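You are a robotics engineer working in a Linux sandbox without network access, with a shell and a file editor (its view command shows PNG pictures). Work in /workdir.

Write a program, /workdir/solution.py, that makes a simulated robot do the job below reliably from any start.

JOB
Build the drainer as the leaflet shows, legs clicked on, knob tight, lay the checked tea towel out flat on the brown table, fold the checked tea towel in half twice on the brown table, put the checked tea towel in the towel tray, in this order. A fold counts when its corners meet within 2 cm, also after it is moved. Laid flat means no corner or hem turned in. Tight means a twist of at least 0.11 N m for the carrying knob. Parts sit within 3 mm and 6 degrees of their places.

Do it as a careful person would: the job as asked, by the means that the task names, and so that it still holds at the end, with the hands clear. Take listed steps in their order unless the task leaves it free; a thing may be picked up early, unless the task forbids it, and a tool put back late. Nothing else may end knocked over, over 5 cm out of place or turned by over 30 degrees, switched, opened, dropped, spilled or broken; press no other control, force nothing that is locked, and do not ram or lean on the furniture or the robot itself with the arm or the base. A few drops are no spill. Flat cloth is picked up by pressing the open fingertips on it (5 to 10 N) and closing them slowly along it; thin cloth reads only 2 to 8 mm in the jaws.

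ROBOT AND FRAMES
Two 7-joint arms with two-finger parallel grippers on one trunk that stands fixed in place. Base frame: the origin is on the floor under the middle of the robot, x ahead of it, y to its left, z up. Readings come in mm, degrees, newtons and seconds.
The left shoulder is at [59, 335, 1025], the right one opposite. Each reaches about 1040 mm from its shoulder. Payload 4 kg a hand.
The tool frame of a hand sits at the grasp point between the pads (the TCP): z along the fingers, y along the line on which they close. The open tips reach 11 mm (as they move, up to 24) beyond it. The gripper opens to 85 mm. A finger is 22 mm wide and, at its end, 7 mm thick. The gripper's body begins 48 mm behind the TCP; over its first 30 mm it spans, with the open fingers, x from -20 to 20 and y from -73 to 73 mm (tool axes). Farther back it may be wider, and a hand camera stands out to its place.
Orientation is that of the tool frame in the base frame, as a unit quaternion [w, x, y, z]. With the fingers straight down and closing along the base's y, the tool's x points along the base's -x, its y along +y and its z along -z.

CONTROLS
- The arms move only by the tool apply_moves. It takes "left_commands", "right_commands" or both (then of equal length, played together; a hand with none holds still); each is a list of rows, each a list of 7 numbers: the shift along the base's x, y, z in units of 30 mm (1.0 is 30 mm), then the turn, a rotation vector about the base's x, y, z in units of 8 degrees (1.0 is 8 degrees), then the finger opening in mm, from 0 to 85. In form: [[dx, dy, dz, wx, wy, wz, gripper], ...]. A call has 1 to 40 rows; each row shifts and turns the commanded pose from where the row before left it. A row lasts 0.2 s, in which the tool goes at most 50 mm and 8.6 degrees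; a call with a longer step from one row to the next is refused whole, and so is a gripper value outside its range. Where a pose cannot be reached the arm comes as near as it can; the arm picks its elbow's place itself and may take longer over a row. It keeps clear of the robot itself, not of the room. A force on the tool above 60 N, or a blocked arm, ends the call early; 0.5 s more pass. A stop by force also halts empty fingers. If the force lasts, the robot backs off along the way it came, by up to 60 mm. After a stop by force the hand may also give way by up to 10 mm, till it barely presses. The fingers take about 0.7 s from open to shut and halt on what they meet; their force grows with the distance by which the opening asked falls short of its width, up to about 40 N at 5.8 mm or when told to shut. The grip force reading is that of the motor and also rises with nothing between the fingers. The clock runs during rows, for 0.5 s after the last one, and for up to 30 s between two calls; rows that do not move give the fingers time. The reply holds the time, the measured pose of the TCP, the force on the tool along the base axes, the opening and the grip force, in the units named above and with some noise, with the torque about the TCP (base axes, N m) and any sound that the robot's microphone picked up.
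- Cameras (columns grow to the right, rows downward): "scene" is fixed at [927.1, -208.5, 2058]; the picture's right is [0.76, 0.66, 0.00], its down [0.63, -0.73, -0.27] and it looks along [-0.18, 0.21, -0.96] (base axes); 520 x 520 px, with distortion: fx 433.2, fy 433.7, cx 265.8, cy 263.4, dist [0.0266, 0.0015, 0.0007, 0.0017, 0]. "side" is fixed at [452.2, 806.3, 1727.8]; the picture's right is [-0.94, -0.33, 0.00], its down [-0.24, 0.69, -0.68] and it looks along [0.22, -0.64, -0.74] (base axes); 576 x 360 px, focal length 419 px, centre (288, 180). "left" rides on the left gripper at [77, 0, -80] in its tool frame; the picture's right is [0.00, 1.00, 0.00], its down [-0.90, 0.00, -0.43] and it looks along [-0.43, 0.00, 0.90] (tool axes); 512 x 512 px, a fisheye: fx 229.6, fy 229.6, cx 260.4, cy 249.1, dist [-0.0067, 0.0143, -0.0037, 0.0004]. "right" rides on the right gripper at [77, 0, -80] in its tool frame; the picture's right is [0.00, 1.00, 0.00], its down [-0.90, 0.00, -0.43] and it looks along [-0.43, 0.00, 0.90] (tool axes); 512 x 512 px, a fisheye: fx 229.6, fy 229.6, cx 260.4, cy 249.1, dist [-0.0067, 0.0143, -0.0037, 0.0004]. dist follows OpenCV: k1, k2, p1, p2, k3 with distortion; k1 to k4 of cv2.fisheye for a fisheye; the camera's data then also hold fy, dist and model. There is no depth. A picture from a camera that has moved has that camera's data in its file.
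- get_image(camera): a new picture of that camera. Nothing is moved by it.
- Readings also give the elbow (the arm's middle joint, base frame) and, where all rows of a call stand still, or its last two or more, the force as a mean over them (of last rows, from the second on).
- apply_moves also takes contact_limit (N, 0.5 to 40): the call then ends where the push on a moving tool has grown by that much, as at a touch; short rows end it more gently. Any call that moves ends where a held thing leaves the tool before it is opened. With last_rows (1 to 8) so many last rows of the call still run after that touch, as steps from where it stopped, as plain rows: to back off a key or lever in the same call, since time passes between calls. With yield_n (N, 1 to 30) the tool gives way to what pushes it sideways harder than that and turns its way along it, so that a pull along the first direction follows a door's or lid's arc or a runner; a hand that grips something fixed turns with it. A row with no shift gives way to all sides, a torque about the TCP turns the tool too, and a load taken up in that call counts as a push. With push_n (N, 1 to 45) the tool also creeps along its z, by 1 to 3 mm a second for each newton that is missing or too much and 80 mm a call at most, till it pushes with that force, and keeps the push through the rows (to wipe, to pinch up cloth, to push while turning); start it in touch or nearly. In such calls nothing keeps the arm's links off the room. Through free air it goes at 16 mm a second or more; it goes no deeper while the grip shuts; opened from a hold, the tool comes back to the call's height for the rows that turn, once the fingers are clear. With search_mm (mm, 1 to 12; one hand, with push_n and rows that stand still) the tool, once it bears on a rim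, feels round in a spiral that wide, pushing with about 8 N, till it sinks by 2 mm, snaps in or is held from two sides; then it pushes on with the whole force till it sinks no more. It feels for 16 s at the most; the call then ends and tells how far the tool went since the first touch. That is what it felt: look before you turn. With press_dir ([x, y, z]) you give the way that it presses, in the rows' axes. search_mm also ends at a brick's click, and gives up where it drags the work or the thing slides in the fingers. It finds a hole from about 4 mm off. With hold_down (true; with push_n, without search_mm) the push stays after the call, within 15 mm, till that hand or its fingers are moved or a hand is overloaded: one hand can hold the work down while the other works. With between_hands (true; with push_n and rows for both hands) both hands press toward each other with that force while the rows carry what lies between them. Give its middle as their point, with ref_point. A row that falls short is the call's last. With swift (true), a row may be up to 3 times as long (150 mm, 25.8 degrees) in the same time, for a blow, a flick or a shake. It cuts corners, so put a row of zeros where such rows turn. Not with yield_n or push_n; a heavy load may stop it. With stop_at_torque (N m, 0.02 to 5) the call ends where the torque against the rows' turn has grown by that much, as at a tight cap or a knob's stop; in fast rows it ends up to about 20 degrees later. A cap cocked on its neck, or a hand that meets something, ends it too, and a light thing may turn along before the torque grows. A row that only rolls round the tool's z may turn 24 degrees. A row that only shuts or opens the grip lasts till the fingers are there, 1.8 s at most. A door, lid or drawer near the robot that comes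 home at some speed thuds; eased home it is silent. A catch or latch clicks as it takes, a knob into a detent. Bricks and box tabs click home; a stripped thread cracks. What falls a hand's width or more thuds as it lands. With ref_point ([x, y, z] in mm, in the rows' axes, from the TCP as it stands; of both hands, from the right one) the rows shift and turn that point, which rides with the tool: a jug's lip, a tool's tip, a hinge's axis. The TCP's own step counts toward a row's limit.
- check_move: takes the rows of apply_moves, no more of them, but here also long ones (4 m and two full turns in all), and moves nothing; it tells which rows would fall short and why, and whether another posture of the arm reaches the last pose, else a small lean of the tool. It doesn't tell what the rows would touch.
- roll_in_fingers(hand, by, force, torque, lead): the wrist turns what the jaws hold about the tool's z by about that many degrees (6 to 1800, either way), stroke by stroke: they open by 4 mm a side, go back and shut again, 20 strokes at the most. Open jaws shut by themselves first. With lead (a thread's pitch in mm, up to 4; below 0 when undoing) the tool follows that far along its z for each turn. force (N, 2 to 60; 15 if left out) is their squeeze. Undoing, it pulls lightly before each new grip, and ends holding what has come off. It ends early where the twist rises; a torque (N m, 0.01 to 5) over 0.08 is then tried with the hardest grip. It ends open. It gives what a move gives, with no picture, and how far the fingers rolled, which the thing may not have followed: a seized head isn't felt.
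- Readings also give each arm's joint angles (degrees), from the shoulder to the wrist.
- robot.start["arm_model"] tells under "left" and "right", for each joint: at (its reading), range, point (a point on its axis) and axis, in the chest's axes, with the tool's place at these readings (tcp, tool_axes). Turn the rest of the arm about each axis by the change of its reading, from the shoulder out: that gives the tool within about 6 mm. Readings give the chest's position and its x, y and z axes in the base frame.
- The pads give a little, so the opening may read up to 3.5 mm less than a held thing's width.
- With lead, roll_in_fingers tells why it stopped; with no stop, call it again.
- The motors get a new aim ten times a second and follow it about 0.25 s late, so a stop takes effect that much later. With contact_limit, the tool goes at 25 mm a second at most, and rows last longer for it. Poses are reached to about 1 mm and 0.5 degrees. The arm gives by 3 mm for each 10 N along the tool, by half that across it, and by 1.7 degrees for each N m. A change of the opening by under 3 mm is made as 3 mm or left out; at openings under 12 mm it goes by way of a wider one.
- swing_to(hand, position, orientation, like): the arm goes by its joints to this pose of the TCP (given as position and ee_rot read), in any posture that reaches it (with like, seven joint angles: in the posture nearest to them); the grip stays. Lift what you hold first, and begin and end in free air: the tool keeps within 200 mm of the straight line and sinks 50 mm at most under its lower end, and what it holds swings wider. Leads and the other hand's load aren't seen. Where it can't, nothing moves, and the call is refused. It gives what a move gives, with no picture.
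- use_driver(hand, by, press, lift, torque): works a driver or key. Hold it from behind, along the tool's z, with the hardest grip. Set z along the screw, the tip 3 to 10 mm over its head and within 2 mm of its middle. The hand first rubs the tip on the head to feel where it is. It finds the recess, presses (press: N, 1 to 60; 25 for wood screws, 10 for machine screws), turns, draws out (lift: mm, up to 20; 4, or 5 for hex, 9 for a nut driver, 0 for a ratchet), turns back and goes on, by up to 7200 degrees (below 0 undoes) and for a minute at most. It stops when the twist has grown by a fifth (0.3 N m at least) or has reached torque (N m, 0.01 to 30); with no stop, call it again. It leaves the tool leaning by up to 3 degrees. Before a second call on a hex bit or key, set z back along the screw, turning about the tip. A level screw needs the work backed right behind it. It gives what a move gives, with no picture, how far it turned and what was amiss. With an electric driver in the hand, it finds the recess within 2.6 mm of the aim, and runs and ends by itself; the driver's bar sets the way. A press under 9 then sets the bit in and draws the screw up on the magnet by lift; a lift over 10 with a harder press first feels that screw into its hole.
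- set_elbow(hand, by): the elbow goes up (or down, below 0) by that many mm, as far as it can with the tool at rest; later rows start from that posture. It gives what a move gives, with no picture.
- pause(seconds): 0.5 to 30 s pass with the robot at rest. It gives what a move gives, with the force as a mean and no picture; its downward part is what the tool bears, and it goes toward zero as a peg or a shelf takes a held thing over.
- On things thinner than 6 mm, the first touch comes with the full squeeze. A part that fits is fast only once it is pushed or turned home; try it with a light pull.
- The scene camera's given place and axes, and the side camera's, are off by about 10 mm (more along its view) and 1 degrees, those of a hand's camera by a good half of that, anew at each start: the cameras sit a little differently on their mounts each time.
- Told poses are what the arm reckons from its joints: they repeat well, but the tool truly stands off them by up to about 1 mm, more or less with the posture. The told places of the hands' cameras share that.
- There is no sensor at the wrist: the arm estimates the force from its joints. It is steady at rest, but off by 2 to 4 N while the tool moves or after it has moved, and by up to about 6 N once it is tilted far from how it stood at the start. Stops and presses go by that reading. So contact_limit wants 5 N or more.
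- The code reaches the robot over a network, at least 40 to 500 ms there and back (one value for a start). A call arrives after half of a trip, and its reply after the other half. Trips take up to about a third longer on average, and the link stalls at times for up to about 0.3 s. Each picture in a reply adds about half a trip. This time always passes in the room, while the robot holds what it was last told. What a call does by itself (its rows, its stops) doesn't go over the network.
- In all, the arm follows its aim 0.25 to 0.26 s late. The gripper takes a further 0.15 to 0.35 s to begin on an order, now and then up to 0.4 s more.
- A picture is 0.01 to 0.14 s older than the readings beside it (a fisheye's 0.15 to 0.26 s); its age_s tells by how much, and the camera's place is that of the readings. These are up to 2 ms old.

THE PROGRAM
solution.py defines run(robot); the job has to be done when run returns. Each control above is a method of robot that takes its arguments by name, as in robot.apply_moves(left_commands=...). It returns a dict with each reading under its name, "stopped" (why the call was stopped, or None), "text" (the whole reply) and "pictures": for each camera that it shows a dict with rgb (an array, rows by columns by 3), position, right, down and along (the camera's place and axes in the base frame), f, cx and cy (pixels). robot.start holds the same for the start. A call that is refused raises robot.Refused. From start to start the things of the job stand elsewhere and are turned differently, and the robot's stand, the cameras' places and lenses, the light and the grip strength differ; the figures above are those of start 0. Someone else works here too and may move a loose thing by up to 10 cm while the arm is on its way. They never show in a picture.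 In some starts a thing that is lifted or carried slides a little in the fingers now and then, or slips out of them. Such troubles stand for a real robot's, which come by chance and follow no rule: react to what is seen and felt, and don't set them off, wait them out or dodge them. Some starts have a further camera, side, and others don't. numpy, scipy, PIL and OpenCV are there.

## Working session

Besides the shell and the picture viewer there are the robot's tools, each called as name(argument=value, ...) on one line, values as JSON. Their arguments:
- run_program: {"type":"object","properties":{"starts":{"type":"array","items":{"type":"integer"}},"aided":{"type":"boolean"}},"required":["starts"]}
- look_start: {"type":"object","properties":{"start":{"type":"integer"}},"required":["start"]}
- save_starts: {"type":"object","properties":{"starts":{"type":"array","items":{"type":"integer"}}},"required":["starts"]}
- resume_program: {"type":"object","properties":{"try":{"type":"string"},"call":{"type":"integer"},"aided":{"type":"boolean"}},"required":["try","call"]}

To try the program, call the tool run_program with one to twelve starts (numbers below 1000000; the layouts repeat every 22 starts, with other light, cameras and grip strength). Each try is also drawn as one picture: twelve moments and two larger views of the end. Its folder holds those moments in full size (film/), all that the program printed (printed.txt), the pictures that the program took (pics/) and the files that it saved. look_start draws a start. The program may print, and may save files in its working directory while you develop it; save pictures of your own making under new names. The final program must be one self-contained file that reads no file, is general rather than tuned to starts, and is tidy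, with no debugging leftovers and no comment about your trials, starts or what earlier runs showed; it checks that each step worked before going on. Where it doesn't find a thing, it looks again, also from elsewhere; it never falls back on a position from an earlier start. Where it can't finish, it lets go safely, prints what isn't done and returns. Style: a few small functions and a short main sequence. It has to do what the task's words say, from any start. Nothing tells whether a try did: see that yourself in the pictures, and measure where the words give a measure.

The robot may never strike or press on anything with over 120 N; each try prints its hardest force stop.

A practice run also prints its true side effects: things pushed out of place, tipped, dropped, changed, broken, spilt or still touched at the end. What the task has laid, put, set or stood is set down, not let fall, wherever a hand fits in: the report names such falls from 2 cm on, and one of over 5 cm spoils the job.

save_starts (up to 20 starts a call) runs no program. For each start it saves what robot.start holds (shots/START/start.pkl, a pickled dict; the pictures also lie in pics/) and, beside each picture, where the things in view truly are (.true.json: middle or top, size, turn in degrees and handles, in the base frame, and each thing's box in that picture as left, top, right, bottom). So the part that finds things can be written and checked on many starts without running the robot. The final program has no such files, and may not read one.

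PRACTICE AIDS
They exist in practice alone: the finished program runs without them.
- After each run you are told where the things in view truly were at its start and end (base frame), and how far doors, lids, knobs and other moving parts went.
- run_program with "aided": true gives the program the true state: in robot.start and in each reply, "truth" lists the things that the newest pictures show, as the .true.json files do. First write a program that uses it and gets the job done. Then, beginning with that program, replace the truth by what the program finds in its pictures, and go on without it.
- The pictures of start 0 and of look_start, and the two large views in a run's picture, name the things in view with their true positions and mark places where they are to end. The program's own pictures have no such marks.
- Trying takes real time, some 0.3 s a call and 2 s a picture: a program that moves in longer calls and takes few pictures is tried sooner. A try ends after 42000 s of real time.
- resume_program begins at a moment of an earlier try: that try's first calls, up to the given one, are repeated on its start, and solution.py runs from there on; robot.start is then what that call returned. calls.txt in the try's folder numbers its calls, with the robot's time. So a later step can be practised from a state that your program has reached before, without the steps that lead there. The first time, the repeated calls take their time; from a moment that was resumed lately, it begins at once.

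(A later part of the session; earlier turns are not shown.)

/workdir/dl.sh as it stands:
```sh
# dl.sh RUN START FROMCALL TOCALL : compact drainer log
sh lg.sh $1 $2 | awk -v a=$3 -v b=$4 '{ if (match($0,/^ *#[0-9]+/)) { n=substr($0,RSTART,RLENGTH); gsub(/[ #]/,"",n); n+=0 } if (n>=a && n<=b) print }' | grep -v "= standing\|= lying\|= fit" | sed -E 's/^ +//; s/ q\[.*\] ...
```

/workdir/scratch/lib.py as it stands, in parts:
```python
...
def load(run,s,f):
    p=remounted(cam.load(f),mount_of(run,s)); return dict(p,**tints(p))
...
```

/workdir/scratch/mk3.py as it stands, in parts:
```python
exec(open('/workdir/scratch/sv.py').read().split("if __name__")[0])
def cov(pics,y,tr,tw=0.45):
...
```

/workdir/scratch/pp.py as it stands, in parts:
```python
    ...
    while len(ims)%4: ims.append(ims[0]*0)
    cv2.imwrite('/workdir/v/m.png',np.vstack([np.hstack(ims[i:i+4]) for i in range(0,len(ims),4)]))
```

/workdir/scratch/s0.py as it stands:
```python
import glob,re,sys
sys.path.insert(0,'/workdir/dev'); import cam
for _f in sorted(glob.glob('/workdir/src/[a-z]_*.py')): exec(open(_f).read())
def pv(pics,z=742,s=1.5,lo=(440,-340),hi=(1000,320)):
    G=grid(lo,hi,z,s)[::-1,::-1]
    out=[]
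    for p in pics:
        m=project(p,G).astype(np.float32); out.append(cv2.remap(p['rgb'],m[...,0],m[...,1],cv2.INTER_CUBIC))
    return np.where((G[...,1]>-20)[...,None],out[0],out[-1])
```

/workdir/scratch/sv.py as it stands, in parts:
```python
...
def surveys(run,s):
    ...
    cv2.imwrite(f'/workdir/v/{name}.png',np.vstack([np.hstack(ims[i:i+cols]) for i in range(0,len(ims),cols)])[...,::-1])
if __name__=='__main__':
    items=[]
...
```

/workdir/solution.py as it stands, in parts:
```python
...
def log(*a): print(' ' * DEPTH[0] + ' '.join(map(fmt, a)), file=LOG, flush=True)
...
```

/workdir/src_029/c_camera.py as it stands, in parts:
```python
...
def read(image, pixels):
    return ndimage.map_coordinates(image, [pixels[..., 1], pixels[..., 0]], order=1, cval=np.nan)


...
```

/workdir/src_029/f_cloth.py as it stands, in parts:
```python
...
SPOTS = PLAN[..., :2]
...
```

```bash
cd /workdir && for s in 1000 1002 1003 1007 1008 1009 1011; do echo "== $s"; sh cl.sh 029 $s | tail -n +2 | sed -E 's/!!#[0-9]+ [0-9]+reach/R/g' | cut -c1-150 | tr '\n' ' '; echo; done; grep -n "out of reach" runs/029_start1000/log.txt | cut -c1-330 | head -12
```

```text
== 1000
S1 (273,116,281,97) a0.180 b0.34 |open l(786,105) r(776,-24) str415  S2 (512,328,498,326) a0.897 b0.31 |hem-0/1 l(807,222) r(799,-213) T(2.0,38),(4.4,6)>(2.0,39),(2.4,38) str421  S3 (512,368,514,362) a1.022 b0.32 |fold l(698,232) r(706,-254)  S4 (512,184,514,182) a0.511 b0.32  S5 (490,182,494,176) a0.485 b0.32  S6 (504,180,512,180) a0.500 b0.35 R R R R R R  S7 (254,190,254,176) a0.254 b0.33  S8 (252,188,256,178) a0.256 b0.34  S9 (244,182,254,190) a0.251 b0.38 R  S10 (244,189,250,188) a0.256 b0.34 !!DONE 
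== 1002
S1 (269,120,283,96) a0.182 b0.35 |open l(786,105) r(777,-23) str418  S2 (512,327,462,328) a0.895 b0.37 |hem0/1 l(805,213) r(802,-227) T(6.8,6),(2.4,36)>(1.9,44),(2.4,36) str420  S3 (508,368,514,368) a1.019 b0.34 |fold l(698,227) r(703,-256)  S4 (512,188,516,184) a0.511 b0.28  S5 (454,172,442,184) a0.442 b0.31  S6 (482,180,492,178) a0.479 b0.31 T(3.6,9),(2.4,44)>(2.4,45),(2.4,44) R R R R R R  S7 (250,186,248,188) a0.253 b0.31  S8 (250,186,248,188) a0.253 b0.31  S9 (246,188,248,182) a0.248 b0.32 R  S10 (248,184,254,180) a0.253 b0.33 !!DONE 
== 1003
S1 (270,114,284,89) a0.177 b0.35 |open l(785,101) r(778,-25) str401  S2 (506,318,476,316) a0.860 b0.35 |hem-1/1 l(800,225) r(797,-210) T(6.4,4),(6.0,5)>(2.3,35),(2.3,35) str419  S3 (506,366,510,366) a1.011 b0.33 |fold l(696,232) r(702,-250)  S4 (504,184,510,186) a0.506 b0.31  S5 (454,172,464,176) a0.456 b0.37  S6 (506,180,490,180) a0.490 b0.33 R R R R R R  S7 (252,186,252,180) a0.248 b0.31  S8 (252,186,254,180) a0.248 b0.31  S9 (252,174,254,186) a0.245 b0.32 R  S10 (246,186,250,188) a0.250 b0.31 !!DONE 
== 1007
S1 (273,115,284,89) a0.178 b0.36 |open l(787,104) r(774,-22) str407  S2 (510,307,486,326) a0.866 b0.34 |hem1/1 l(786,218) r(800,-218) T(6.0,5),(5.6,4)>(2.0,43),(2.0,42) str420  S3 (500,368,510,366) a1.011 b0.32 |fold l(698,217) r(703,-260)  S4 (508,184,512,182) a0.508 b0.31  S5 (476,182,480,180) a0.469 b0.29  S6 (504,178,490,176) a0.486 b0.31 T(2.7,9),(2.4,42)>(2.4,42),(2.4,42) R R R R R R  S7 (254,176,252,188) a0.251 b0.32  S8 (250,180,252,188) a0.251 b0.33  S9 (250,186,246,182) a0.243 b0.30 R  S10 (252,186,256,182) a0.256 b0.33 !!DONE 
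== 1008
S1 (275,116,283,97) a0.186 b0.35 |open l(788,108) r(776,-21) str422  S2 (512,332,508,346) a0.930 b0.33 |hem1/1 l(811,220) r(816,-222) T(2.1,37),(4.4,6)>(2.1,37),(2.3,38) str424  S3 (512,368,510,366) a1.016 b0.32 |fold l(708,223) r(704,-259)  S4 (506,186,512,186) a0.511 b0.31  S5 (444,174,452,176) a0.441 b0.33  S6 (496,182,482,176) a0.479 b0.35 T(3.7,9),(2.8,37)>(2.8,38),(2.8,37) R R R R R R  S7 (250,186,252,186) a0.258 b0.35  S8 (250,188,252,184) a0.258 b0.35  S9 (246,180,252,190) a0.254 b0.36 T(6.4,4),(6.9,4)>(4.4,29),(3.9,37) R  S10 (244,192,250,188) a0.256 b0.34 !!DONE 
== 1009
S1 (271,116,279,95) a0.180 b0.35 |open l(786,102) r(776,-24) str419  S2 (506,313,478,320) a0.870 b0.35 |hem0/1 l(794,228) r(796,-208) T(5.6,4),(5.6,5)>(2.4,32),(2.4,33) str420  S3 (510,366,512,366) a1.017 b0.31 |fold l(697,239) r(708,-244)  S4 (506,184,514,182) a0.509 b0.30  S5 (452,182,456,178) a0.448 b0.31  S6 (492,180,484,178) a0.481 b0.31 R R R R R R  S7 (252,188,244,190) a0.257 b0.35  S8 (252,188,244,190) a0.256 b0.35  S9 (250,188,240,180) a0.247 b0.33 T(5.2,5),(4.3,32)>(4.3,33),(4.3,32) R  S10 (246,188,248,188) a0.254 b0.33 !!DONE 
== 1011
S1 (269,119,279,95) a0.180 b0.36 |open l(786,102) r(777,-20) str399  S2 (510,322,452,314) a0.880 b0.45 |hem-0/1 l(799,245) r(796,-202) l(794,237) str437  S3 (503,380,510,366) a1.021 b0.33 |fold l(728,237) r(699,-240)  S4 (512,170,512,184) a0.507 b0.32  S5 (468,180,450,172) a0.459 b0.34  S6 (504,179,496,176) a0.496 b0.33 T(3.1,9),(2.4,39)>(2.4,40),(2.4,39) R R R R R R  S7 (250,182,250,188) a0.255 b0.33  S8 (248,184,248,188) a0.255 b0.33  S9 (256,190,250,166) a0.253 b0.36 R  S10 (250,188,256,182) a0.254 b0.31 !!DONE 
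24:  #21 41s l [522.0,272.4,894.5] w 85.3/0 F [1.0,-0.4,-0.8] q[15,30,12,96,-8,54,-44] e279 {hand:left,by:300}  (left hand out of reach, approached as far as the arm can: row 1)
66:  #48 78s l [674.6,444.4,874.9] w 32.3/0 F [0.2,-0.1,-0.8] q[-19,51,-20,60,18,68,129] e443 {hand:left,by:300}  (left hand out of reach, approached as far as the arm can: row 1)
107:  #74 117s l [687.8,309.8,849.3] w 32.3/0 F [0.7,-0.3,-1.1] q[9,53,19,59,-16,69,-132] e276 {hand:left,by:300}  (left hand out of reach, approached as far as the arm can: row 1)
149:  #101 154s l [540.1,432.3,875.1] w 32.3/0 F [0.4,-0.4,-1.9] q[-22,35,-16,92,11,52,41] e426 {hand:left,by:300}  (left hand out of reach, approached as far as the arm can: row 1)
229: #152 216s l [608.4,369.2,937.6] w 37.7/0 F [0.9,0.2,-2.7] q[-10,27,-7,95,2,40,4] e370 {hand:left,by:300}  (left hand out of reach, approached as far as the arm can: row 1)
297:  #199 282s l [611.3,371.8,938.3] w 43.9/0 F [1.8,1.2,0.0] q[-10,37,-10,73,6,68,39] e380 {hand:left,by:300}  (left hand out of reach, approached as far as the arm can: row 1)
346: #231 505s l [613.9,371.0,948.8] w 0.0/31 F [1.4,-0.4,-1.9] q[-8,38,-7,70,5,71,37] e372 {hand:left,by:300}  (left hand out of reach, approached as far as the arm can: row 1)
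385: #256 543s l [644.3,408.4,938.1] w 61.5/0 F [-0.5,0.2,1.4] q[-10,43,-5,62,3,74,134] e387 {hand:left,by:300}  (left hand out of reach, approached as far as the arm can: row 1)
447: #298 610s l [651.3,340.3,938.7] w 61.5/0 F [0.5,0.9,-3.0] q[10,44,24,62,-17,76,-128] e282 {hand:left,by:300}  (left hand out of reach, approached as far as the arm can: row 1)
509: #340 672s l [577.9,401.3,937.4] w 62.6/0 F [1.3,0.4,0.2] q[-11,34,-6,79,4,66,44] e383 {hand:left,by:300}  (left hand out of reach, approached as far as the arm can: row 1)
765:  #497 979s l [656.5,34.7,892.4] w 2.4/38 F [-0.4,1.5,-0.8] q[-5,49,-19,96,95,-35,-4] e367 {hand:left,by:300}  (left hand out of reach, approached as far as the arm can: row 1)
766:  #498 980s r [656.7,-131.5,892.7] w 2.4/39 F [-1.4,0.0,2.1] q[-11,48,-10,96,102,-47,-5] e-398 {hand:right,by:300}  (right hand out of reach, approached as far as the arm can: row 1)
```

```bash
cd /workdir && cat > scratch/sv2.py <<'P'
exec(open('/workdir/scratch/sv.py').read().split("if __name__")[0])
# close-ups of surveys centred on the cover:  RUN START:n,n ...
ims=[]
for a in sys.argv[2:]:
    s,ns=a.split(':'); S=surveys(sys.argv[1],s)
    for n in map(int,ns.split(',')):
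        c=np.load(f'/workdir/runs/{sys.argv[1]}_start{s}/cover{n:02d}.npz')['c']; P=SPOTS[c]; m=(P.min(0)+P.max(0))/2; h=np.ptp(P,axis=0).max()/2+25
        im=pv(S[n][-1:] if h<200 else S[n],z=746,s=2*h/400,lo=m-h,hi=m+h)[:400,:400].copy(); im=cv2.resize(im,(400,400)); cv2.putText(im,f'{s}:{n}',(4,14),0,.5,(255,255,0),1); ims.append(im)
while len(ims)%4: ims.append(ims[0]*0)
cv2.imwrite('/workdir/v/m.png',np.vstack([np.hstack(ims[i:i+4]) for i in range(0,len(ims),4)])[...,::-1])
P
python3 scratch/sv2.py 029 1001:5,9,11,12 1010:11,15,17,18 1011:3,7,9,10
```

```text
(no output)
```

View /workdir/v/m.png

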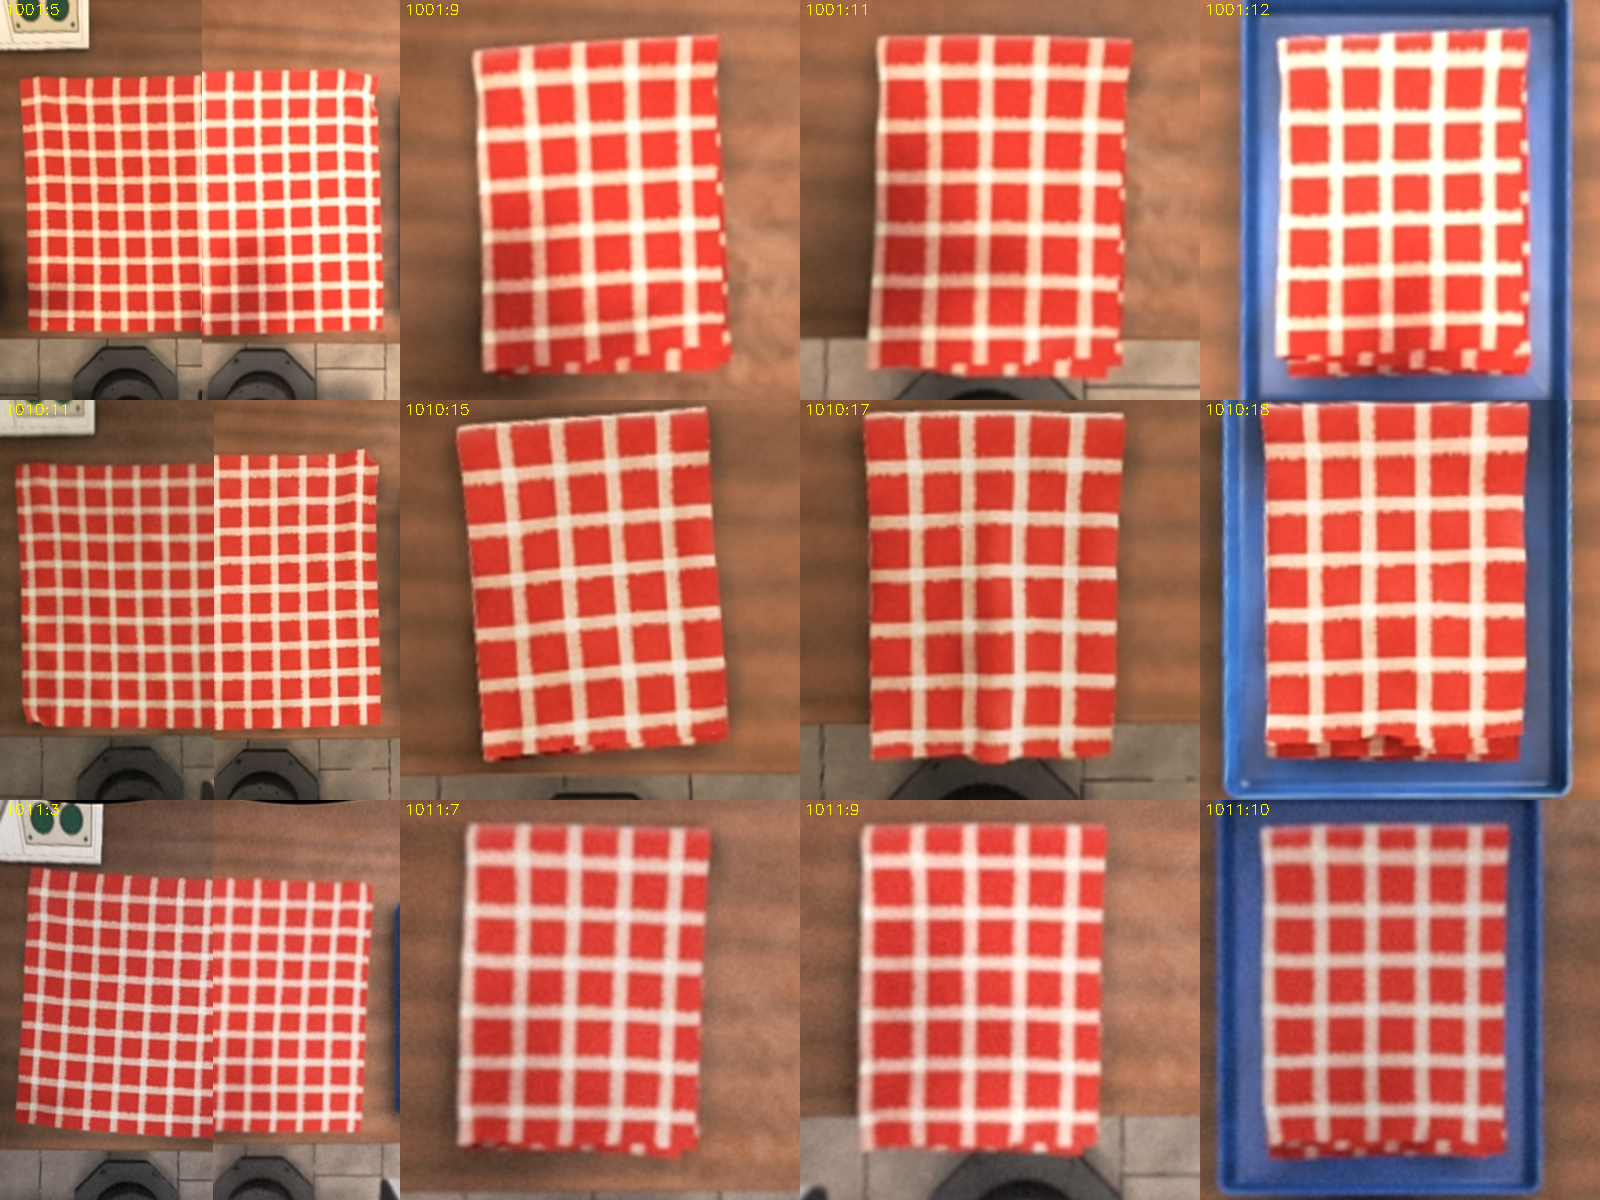

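```bash
cd /workdir && for s in 1004 1010 1000 1008; do echo "== $s"; awk '/> open_heap/{f=1} /SURVEY 2 /{f=0} f' runs/029_start$s/log.txt | grep -v "pic" | sed -E 's/^ +//; s/ q\[.*\] e-?[0-9]+//; s/\.[0-9]([],])/\1/g' | cut -c1-135 | head -48; done
```

```text
== 1004
> open_heap   <198000> 
#506 953s r [516,-399,1019] w 85.0/0 F [-2,-0,1]   (right joints allow a turn about the tool's z of: [240, -170])
> pinch  {left:[792,106,743,158,18,-7]} [832,-30] 32 
#507 957s l [785,109,791] w 32.0/0 F [-0,-3,-0]   (left joints allow a turn about the tool's z of: [200, -200])
#508 958s l [784,109,768] w 31.6/0 F [2,-2,3] {contact_limit:8}  (left joints allow a turn about the tool's z of: [200, -210])
#509 962s l [786,109,767] w 0.8/38 F [2,-1,8] {push_n:8,press_dir:(0,0,-1)}  (left joints allow a turn about the tool's z of: [200, -21
#510 963s l [783,109,780] w 0.8/38 F [1,-1,0]   (left joints allow a turn about the tool's z of: [200, -200])
< pinch True
#511 965s l [785,129,776] w 0.0/31 F [0,-0,-0]  stopped in row 4 (left hand): the held thing left the tool; the commanded pose is now t
> pinch  {right:[780,-18,742,-142,11,9]} [832,-30] 36 
#512 970s r [774,-21,789] w 36.3/0 F [-2,0,0]   (right joints allow a turn about the tool's z of: [200, -170])
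#513 971s r [775,-21,769] w 36.3/0 F [-3,0,5] {contact_limit:8}  (right joints allow a turn about the tool's z of: [200, -170])
#514 979s r [776,-22,769] w 5.9/7 F [-3,-0,8] {push_n:8,press_dir:(0,0,-1)}  (right joints allow a turn about the tool's z of: [200, -1
#515 981s r [774,-21,784] w 2.3/38 F [-2,0,1]   (right joints allow a turn about the tool's z of: [200, -170])
< pinch True
> draw_over_table   {left:0,right:135} ((400,430,55),(380,380,52),(360,340,48),(100,90,25),(5,14,20)) 320 
#516 983s l [785,159,835] w 0.0/30 F [2,-1,-1]   (left joints allow a turn about the tool's z of: [180, -230],right joints allow a turn
#516 983s r [774,-51,844] w 2.3/38 F [-2,0,1]   (left joints allow a turn about the tool's z of: [180, -230],right joints allow a turn 
#517 986s l [741,132,1169] w 0.0/30 F [0,-1,2]   (left joints allow a turn about the tool's z of: [210, -160],right joints allow a turn
#517 986s r [741,-164,1170] w 2.3/38 F [-1,-1,1]   (left joints allow a turn about the tool's z of: [210, -160],right joints allow a tu
< draw_over_table False
< open_heap False
> string_out   
#518 990s l [515,400,1019] w 85.0/0 F [1,-2,1]   (left joints allow a turn about the tool's z of: [220, -200])
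#519 998s r [743,-156,826] w 2.3/38 F [-2,-0,0]   (right joints allow a turn about the tool's z of: [190, -220])
#520 999s r [740,-184,780] w 2.3/38 F [-1,0,3]   (right joints allow a turn about the tool's z of: [190, -220])
#521 1001s r [740,-185,779] w 40.6/0 F [-1,-1,0]   (right joints allow a turn about the tool's z of: [190, -220])
#522 1002s r [740,-185,848] w 40.6/0 F [-2,0,0]   (right joints allow a turn about the tool's z of: [190, -210])
#523 1005s l [550,136,1019] w 85.0/0 F [-0,-2,1]   (left joints allow a turn about the tool's z of: [240, -160],right joints allow a tu
#523 1005s r [551,-164,1018] w 84.6/0 F [-1,-0,1]   (left joints allow a turn about the tool's z of: [240, -160],right joints allow a t
== 1010
> open_heap   <198000> 
#414 911s r [515,-400,1019] w 85.3/0 F [0,1,-1]   (right joints allow a turn about the tool's z of: [240, -170])
> pinch  {left:[792,104,743,157,18,-7]} [831,-31] 32 
#415 915s l [784,107,790] w 32.4/0 F [-3,1,-1]   (left joints allow a turn about the tool's z of: [200, -200])
#416 917s l [784,107,768] w 32.4/0 F [-2,0,1] {contact_limit:8}  (left joints allow a turn about the tool's z of: [200, -210])
#417 926s l [786,106,767] w 0.0/29 F [-1,0,7] {push_n:8,press_dir:(0,0,-1)}  (left joints allow a turn about the tool's z of: [200, -21
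#418 927s l [784,107,779] w 0.0/29 F [-0,1,-0]  stopped in row 2 (left hand): the held thing left the tool; the commanded pose is now t
#419 928s l [785,106,767] w 0.0/29 F [-1,-0,3]   (left joints allow a turn about the tool's z of: [200, -210])
#420 930s l [783,106,766] w 40.0/0 F [-1,-0,2]   (left joints allow a turn about the tool's z of: [200, -210])
#421 932s l [784,107,834] w 40.0/0 F [-0,1,-0]   (left joints allow a turn about the tool's z of: [190, -200])
#422 934s l [786,99,789] w 40.0/0 F [-0,0,0]   (left joints allow a turn about the tool's z of: [200, -200])
#423 935s l [786,99,767] w 40.0/0 F [-0,0,0] {contact_limit:8}  (left joints allow a turn about the tool's z of: [200, -210])
#424 940s l [790,100,767] w 2.4/36 F [0,1,7] {push_n:8,press_dir:(0,0,-1)}  (left joints allow a turn about the tool's z of: [200, -210
#425 941s l [786,100,778] w 2.4/36 F [-1,-0,-2]   (left joints allow a turn about the tool's z of: [200, -200])
< pinch True
#426 943s l [787,122,773] w 2.4/36 F [-1,-1,-1]   (left joints allow a turn about the tool's z of: [180, -230])
> pinch  {right:[782,-18,742,-142,11,9]} [831,-31] 36 
#427 947s r [777,-20,790] w 36.5/0 F [-2,0,-2]   (right joints allow a turn about the tool's z of: [200, -170])
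#428 949s r [777,-22,771] w 36.5/1 F [-1,0,3] {contact_limit:8}  (right joints allow a turn about the tool's z of: [200, -170])
#429 958s r [780,-23,771] w 7.6/14 F [0,-4,8] {push_n:8,press_dir:(0,0,-1)}  (right joints allow a turn about the tool's z of: [200, -1
#430 959s r [777,-22,780] w 5.7/6 F [0,-0,-2]   (right joints allow a turn about the tool's z of: [200, -170])
#431 961s r [776,-21,780] w 3.2/36 F [-1,-3,-2]   (right joints allow a turn about the tool's z of: [200, -170])
TIGHTEN {left:(2.40,35.80),right:(5.70,5.60)} {left:(2.40,36.00),right:(3.20,36.10)}
< pinch True
> draw_over_table   {left:0,right:135} ((400,430,55),(380,380,52),(360,340,48),(100,90,25),(5,14,20)) 320 
#432 963s l [786,152,834] w 2.4/36 F [-1,-0,-2]   (left joints allow a turn about the tool's z of: [180, -230],right joints allow a tur
#432 963s r [776,-51,840] w 3.2/36 F [-1,-1,-2]   (left joints allow a turn about the tool's z of: [180, -230],right joints allow a tur
#433 966s l [737,136,1169] w 2.4/36 F [-2,-13,-2]   (left joints allow a turn about the tool's z of: [210, -170],right joints allow a t
#433 966s r [739,-133,1172] w 3.2/36 F [-2,14,-3]   (left joints allow a turn about the tool's z of: [210, -170],right joints allow a t
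#434 968s l [735,140,1171] w 2.4/36 F [-1,-21,-1]   (left joints allow a turn about the tool's z of: [210, -170],right joints allow a t
#434 968s r [737,-135,1172] w 3.2/36 F [0,19,-2]   (left joints allow a turn about the tool's z of: [210, -170],right joints allow a tu
#435 969s l [733,135,1171] w 2.4/35 F [-0,-7,-2] {contact_limit:5} stopped in row 3 (right hand): TOUCH's lin (left joints allow a turn
#435 969s r [736,-131,1174] w 2.7/36 F [0,6,-2] {contact_limit:5} stopped in row 3 (right hand): TOUCH's lin (left joints allow a turn 
#436 971s l [732,131,1171] w 2.4/35 F [-1,-6,-0] {contact_limit:5} stopped in row 3 (right hand): TOUCH's lin (left joints allow a turn
#436 971s r [736,-130,1174] w 2.7/35 F [-0,5,-0] {contact_limit:5} stopped in row 3 (right hand): TOUCH's lin (left joints allow a turn
= stretch 257.58
#437 972s l [875,131,1184] w 2.4/36 F [-1,-3,-0]   (left joints allow a turn about the tool's z of: [220, -170],right joints allow a tu
#437 972s r [875,-125,1184] w 2.7/36 F [-2,5,-4]   (left joints allow a turn about the tool's z of: [220, -170],right joints allow a tu
#438 974s l [875,131,1183] w 2.4/36 F [-1,-2,-0]   (left joints allow a turn about the tool's z of: [220, -170],right joints allow a tu
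#438 974s r [875,-126,1183] w 2.7/35 F [-1,6,-4]   (left joints allow a turn about the tool's z of: [220, -170],right joints allow a tu
#439 979s l [495,131,777] w 2.4/36 F [-2,-3,1]   (left joints allow a turn about the tool's z of: [280, -220],right joints allow a turn
#439 979s r [494,-126,779] w 2.7/36 F [2,2,1]   (left joints allow a turn about the tool's z of: [280, -220],right joints allow a turn 
#440 982s l [496,130,779] w 30.5/0 F [-1,-0,-1]   (left joints allow a turn about the tool's z of: [280, -210],right joints allow a tur
#440 982s r [495,-124,781] w 29.7/0 F [0,-1,-1]   (left joints allow a turn about the tool's z of: [280, -210],right joints allow a tur
#441 984s l [493,136,845] w 30.5/0 F [-0,-0,-1]   (left joints allow a turn about the tool's z of: [270, -210],right joints allow a tur
#441 984s r [491,-129,845] w 29.7/0 F [-1,-0,-3]   (left joints allow a turn about the tool's z of: [270, -210],right joints allow a tu
< draw_over_table True
< open_heap True
== 1000
> open_heap   <198000> 
#412 766s r [515,-400,1019] w 85.3/0 F [-1,-0,0]   (right joints allow a turn about the tool's z of: [240, -220])
> pinch  {left:[792,104,743,158,18,-7]} [831,-30] 32 
#413 770s l [784,107,791] w 32.0/0 F [-0,0,-0]   (left joints allow a turn about the tool's z of: [200, -210])
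#414 771s l [785,106,769] w 32.0/0 F [-0,-0,-0] {contact_limit:8}  (left joints allow a turn about the tool's z of: [200, -210])
#415 780s l [786,105,768] w 4.8/4 F [-1,0,8] {push_n:8,press_dir:(0,0,-1)}  (left joints allow a turn about the tool's z of: [200, -210
#416 781s l [784,107,778] w 2.0/39 F [0,0,-0]   (left joints allow a turn about the tool's z of: [200, -210])
< pinch True
#417 783s l [784,127,774] w 2.0/39 F [0,1,-1]   (left joints allow a turn about the tool's z of: [180, -230])
> pinch  {right:[780,-20,742,-141,11,9]} [831,-30] 36 
#418 788s r [774,-23,790] w 36.0/0 F [-1,-0,1]   (right joints allow a turn about the tool's z of: [200, -170])
#419 789s r [775,-23,770] w 36.4/1 F [-2,-0,5] {contact_limit:8}  (right joints allow a turn about the tool's z of: [200, -170])
#420 798s r [776,-24,770] w 4.1/8 F [-2,-2,8] {push_n:8,press_dir:(0,0,-1)}  (right joints allow a turn about the tool's z of: [200, -1
#421 799s r [775,-23,783] w 2.0/39 F [-0,1,1]   (right joints allow a turn about the tool's z of: [200, -170])
< pinch True
> draw_over_table   {left:0,right:135} ((400,430,55),(380,380,52),(360,340,48),(100,90,25),(5,14,20)) 320 
#422 800s l [784,159,834] w 2.0/38 F [0,0,-3]   (left joints allow a turn about the tool's z of: [180, -230],right joints allow a turn 
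#422 800s r [775,-56,843] w 2.0/38 F [-1,-0,0]   (left joints allow a turn about the tool's z of: [180, -230],right joints allow a turn
#423 804s l [744,139,1169] w 2.0/39 F [-0,0,-1]   (left joints allow a turn about the tool's z of: [210, -170],right joints allow a tur
#423 804s r [742,-156,1169] w 2.0/40 F [-1,-0,-0]   (left joints allow a turn about the tool's z of: [210, -170],right joints allow a t
#424 805s l [743,144,1169] w 2.0/39 F [0,1,-3]   (left joints allow a turn about the tool's z of: [210, -170],right joints allow a turn
#424 805s r [742,-161,1169] w 2.0/39 F [-0,0,0]   (left joints allow a turn about the tool's z of: [210, -170],right joints allow a tur
#425 808s l [743,201,1170] w 2.0/39 F [0,-0,-1] {contact_limit:5} stopped in row 14 (left hand): TOUCH's lin (left joints allow a turn 
#425 808s r [742,-219,1168] w 2.0/39 F [-2,2,1] {contact_limit:5} stopped in row 14 (left hand): TOUCH's lin (left joints allow a turn 
= stretch 415.02
#426 810s l [876,199,1183] w 2.0/38 F [-0,1,-2]   (left joints allow a turn about the tool's z of: [210, -180],right joints allow a tur
#426 810s r [876,-217,1184] w 2.0/39 F [-2,0,1]   (left joints allow a turn about the tool's z of: [210, -180],right joints allow a tur
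#427 811s l [877,198,1183] w 2.0/39 F [-0,1,-1]   (left joints allow a turn about the tool's z of: [210, -180],right joints allow a tur
#427 811s r [876,-217,1184] w 2.0/39 F [-2,0,1]   (left joints allow a turn about the tool's z of: [210, -180],right joints allow a tur
#428 816s l [493,199,776] w 2.0/38 F [-0,1,-0]   (left joints allow a turn about the tool's z of: [280, -240],right joints allow a turn
#428 816s r [493,-217,777] w 2.0/39 F [0,0,0]   (left joints allow a turn about the tool's z of: [280, -240],right joints allow a turn 
#429 818s l [493,198,776] w 29.6/0 F [-0,1,-1]   (left joints allow a turn about the tool's z of: [280, -240],right joints allow a turn
#429 818s r [493,-217,777] w 29.9/0 F [0,-0,0]   (left joints allow a turn about the tool's z of: [280, -240],right joints allow a turn
#430 819s l [493,198,847] w 29.9/0 F [1,2,-2]   (left joints allow a turn about the tool's z of: [260, -220],right joints allow a turn 
#430 819s r [493,-217,847] w 29.9/0 F [-2,0,1]   (left joints allow a turn about the tool's z of: [260, -220],right joints allow a turn
< draw_over_table True
< open_heap True
#431 823s l [551,140,1018] w 85.3/0 F [0,0,-0]   (left joints allow a turn about the tool's z of: [240, -200],right joints allow a turn
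#431 823s r [551,-159,1018] w 85.3/0 F [-1,0,0]   (left joints allow a turn about the tool's z of: [240, -200],right joints allow a tur
== 1008
> open_heap   <198000> 
#408 789s r [515,-400,1019] w 85.1/0 F [1,0,0]   (right joints allow a turn about the tool's z of: [240, -170])
> pinch  {left:[792,106,743,158,18,-7]} [832,-30] 32 
#409 792s l [785,109,791] w 32.0/0 F [-0,0,-2]   (left joints allow a turn about the tool's z of: [200, -200])
#410 794s l [785,108,768] w 32.0/0 F [-1,0,-1] {contact_limit:8}  (left joints allow a turn about the tool's z of: [200, -210])
#411 802s l [788,108,768] w 3.9/4 F [-0,1,8] {push_n:8,press_dir:(0,0,-1)}  (left joints allow a turn about the tool's z of: [200, -210
#412 803s l [784,109,778] w 2.1/38 F [0,1,-1]   (left joints allow a turn about the tool's z of: [200, -210])
< pinch True
#413 805s l [785,129,775] w 2.1/38 F [-1,1,-3]   (left joints allow a turn about the tool's z of: [180, -230])
> pinch  {right:[780,-18,742,-141,11,9]} [832,-30] 36 
#414 810s r [774,-22,790] w 36.3/0 F [2,1,1]   (right joints allow a turn about the tool's z of: [200, -170])
#415 811s r [775,-22,771] w 36.8/0 F [1,-0,6] {contact_limit:8}  (right joints allow a turn about the tool's z of: [200, -170])
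#416 819s r [776,-21,770] w 5.5/6 F [0,0,8] {push_n:8,press_dir:(0,0,-1)}  (right joints allow a turn about the tool's z of: [200, -170
#417 821s r [774,-22,784] w 2.3/38 F [2,1,0]   (right joints allow a turn about the tool's z of: [200, -170])
< pinch True
> draw_over_table   {left:0,right:135} ((400,430,55),(380,380,52),(360,340,48),(100,90,25),(5,14,20)) 320 
#418 822s l [785,160,834] w 2.1/38 F [-0,1,-4]   (left joints allow a turn about the tool's z of: [180, -230],right joints allow a turn
#418 822s r [774,-52,844] w 2.3/38 F [2,1,-0]   (left joints allow a turn about the tool's z of: [180, -230],right joints allow a turn 
#419 825s l [743,131,1168] w 2.1/39 F [0,2,-1]   (left joints allow a turn about the tool's z of: [210, -160],right joints allow a turn
#419 825s r [744,-163,1169] w 2.3/38 F [2,2,0]   (left joints allow a turn about the tool's z of: [210, -160],right joints allow a turn
#420 826s l [743,136,1169] w 2.1/38 F [2,1,-3]   (left joints allow a turn about the tool's z of: [210, -160],right joints allow a turn
#420 826s r [743,-168,1170] w 2.3/38 F [2,1,0]   (left joints allow a turn about the tool's z of: [210, -160],right joints allow a turn
#421 830s l [743,199,1169] w 2.1/38 F [-0,-2,-4] {contact_limit:5} stopped in row 16 (left hand): TOUCH's lin (left joints allow a turn
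#421 830s r [742,-230,1170] w 2.3/38 F [1,3,0] {contact_limit:5} stopped in row 16 (left hand): TOUCH's lin (left joints allow a turn a
= stretch 422.91
#422 831s l [877,196,1184] w 2.1/37 F [0,-0,-1]   (left joints allow a turn about the tool's z of: [210, -180],right joints allow a tur
#422 831s r [879,-229,1183] w 2.3/38 F [2,1,-0]   (left joints allow a turn about the tool's z of: [210, -180],right joints allow a tur
#423 832s l [877,196,1184] w 2.1/38 F [0,-0,-1]   (left joints allow a turn about the tool's z of: [210, -180],right joints allow a tur
#423 832s r [878,-229,1183] w 2.3/38 F [2,1,-0]   (left joints allow a turn about the tool's z of: [210, -180],right joints allow a tur
#424 837s l [493,196,777] w 2.1/37 F [-0,-0,-0]   (left joints allow a turn about the tool's z of: [280, -240],right joints allow a tur
#424 837s r [493,-229,775] w 2.3/38 F [1,0,0]   (left joints allow a turn about the tool's z of: [280, -240],right joints allow a turn 
#425 839s l [494,196,777] w 29.9/0 F [-0,0,-1]   (left joints allow a turn about the tool's z of: [280, -240],right joints allow a turn
#425 839s r [494,-229,776] w 30.4/0 F [1,0,1]   (left joints allow a turn about the tool's z of: [280, -240],right joints allow a turn 
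#426 841s l [494,196,846] w 29.9/0 F [0,0,-1]   (left joints allow a turn about the tool's z of: [270, -220],right joints allow a turn 
#426 841s r [494,-229,846] w 30.4/0 F [1,-0,0]   (left joints allow a turn about the tool's z of: [270, -220],right joints allow a turn
< draw_over_table True
< open_heap True
#427 846s l [550,133,1020] w 85.1/0 F [0,0,-0]   (left joints allow a turn about the tool's z of: [240, -200],right joints allow a turn
#427 846s r [550,-166,1018] w 85.1/0 F [0,-0,1]   (left joints allow a turn about the tool's z of: [240, -200],right joints allow a tur
```

```bash
cd /workdir && python3 scratch/sv2.py 029 1000:1,2 1010:1,2 1004:1,2,3,12,13,14,17,18
```

```text
(no output)
```

View /workdir/v/m.png

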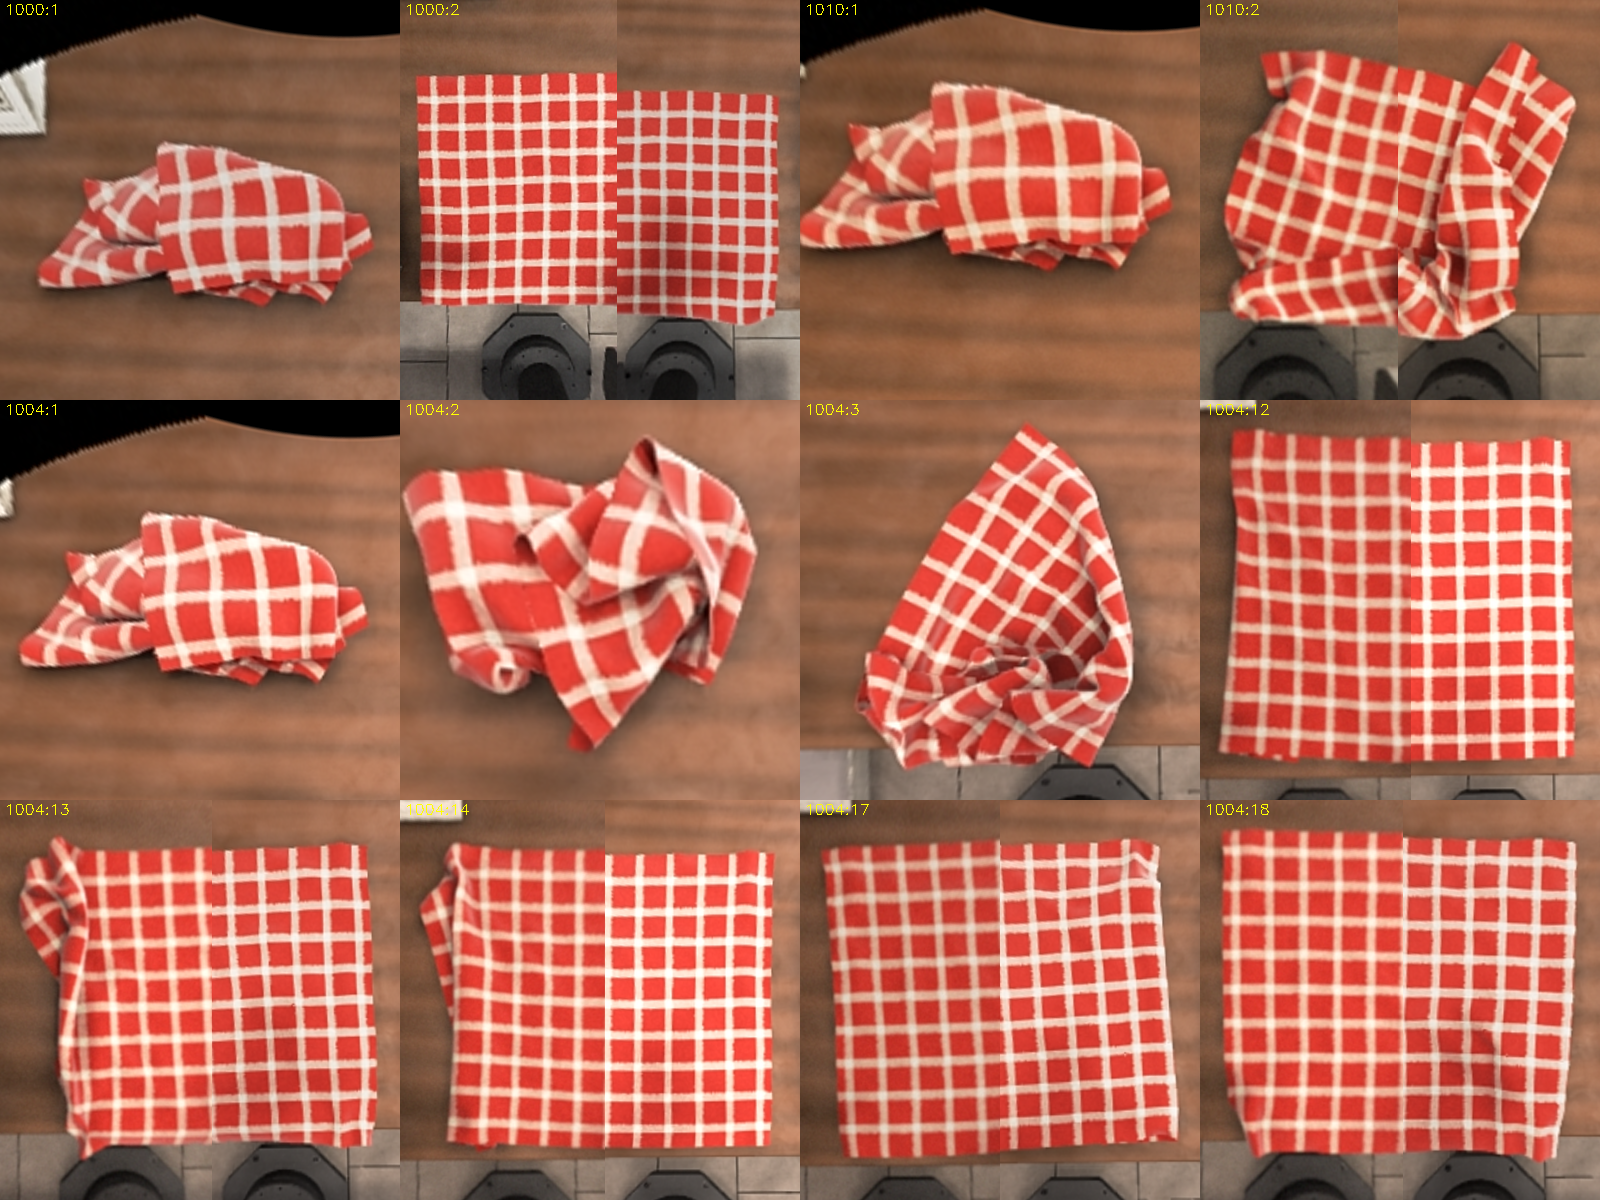

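```bash
cd /workdir && for s in 1000 1001 1002 1003 1004 1005 1006 1007 1008 1009 1010 1011; do d=runs/029_start$s; echo $s $(stat -c '%y' $d/solution.py $d/truth001.json $d/cover01.npz $d/log.txt $d/film.png 2>/dev/null| cut -c12-16); done; nproc; for r in runs/02[5-9]_*; do python3 - $r <<'P'
import re,sys,numpy as np
L=open(sys.argv[1]+'/log.txt').read()
P=[eval(m) for m in re.findall(r'< locate (\[.*\])',L)]
P=np.array([p for p in P if p[2] in (756,818)])
if len(P) and np.ptp(P[1:,:2],axis=0).max(initial=0)>8: print(sys.argv[1],np.ptp(P[1:,:2],axis=0))
P
done 2>/dev/null
```

```text
1000 22:00 22:01 22:35 23:20 00:00
1001 22:00 22:01 22:44 00:03 00:00
1002 22:00 22:01 22:36 23:27 00:00
1003 22:00 22:01 22:35 23:25 00:00
1004 22:00 22:01 22:43 03:09 00:00
1005 22:00 22:01 22:55 00:00
1006 22:00 22:01 22:16 00:00
1007 22:00 22:00 22:36 23:35 00:00
1008 22:00 22:01 22:38 23:33 00:00
1009 22:00 22:01 22:36 23:27 00:00
1010 22:00 22:01 22:40 01:00 00:00
1011 22:00 22:01 22:37 23:32 00:00
2
runs/027_start206 [12.2  9.6]
```

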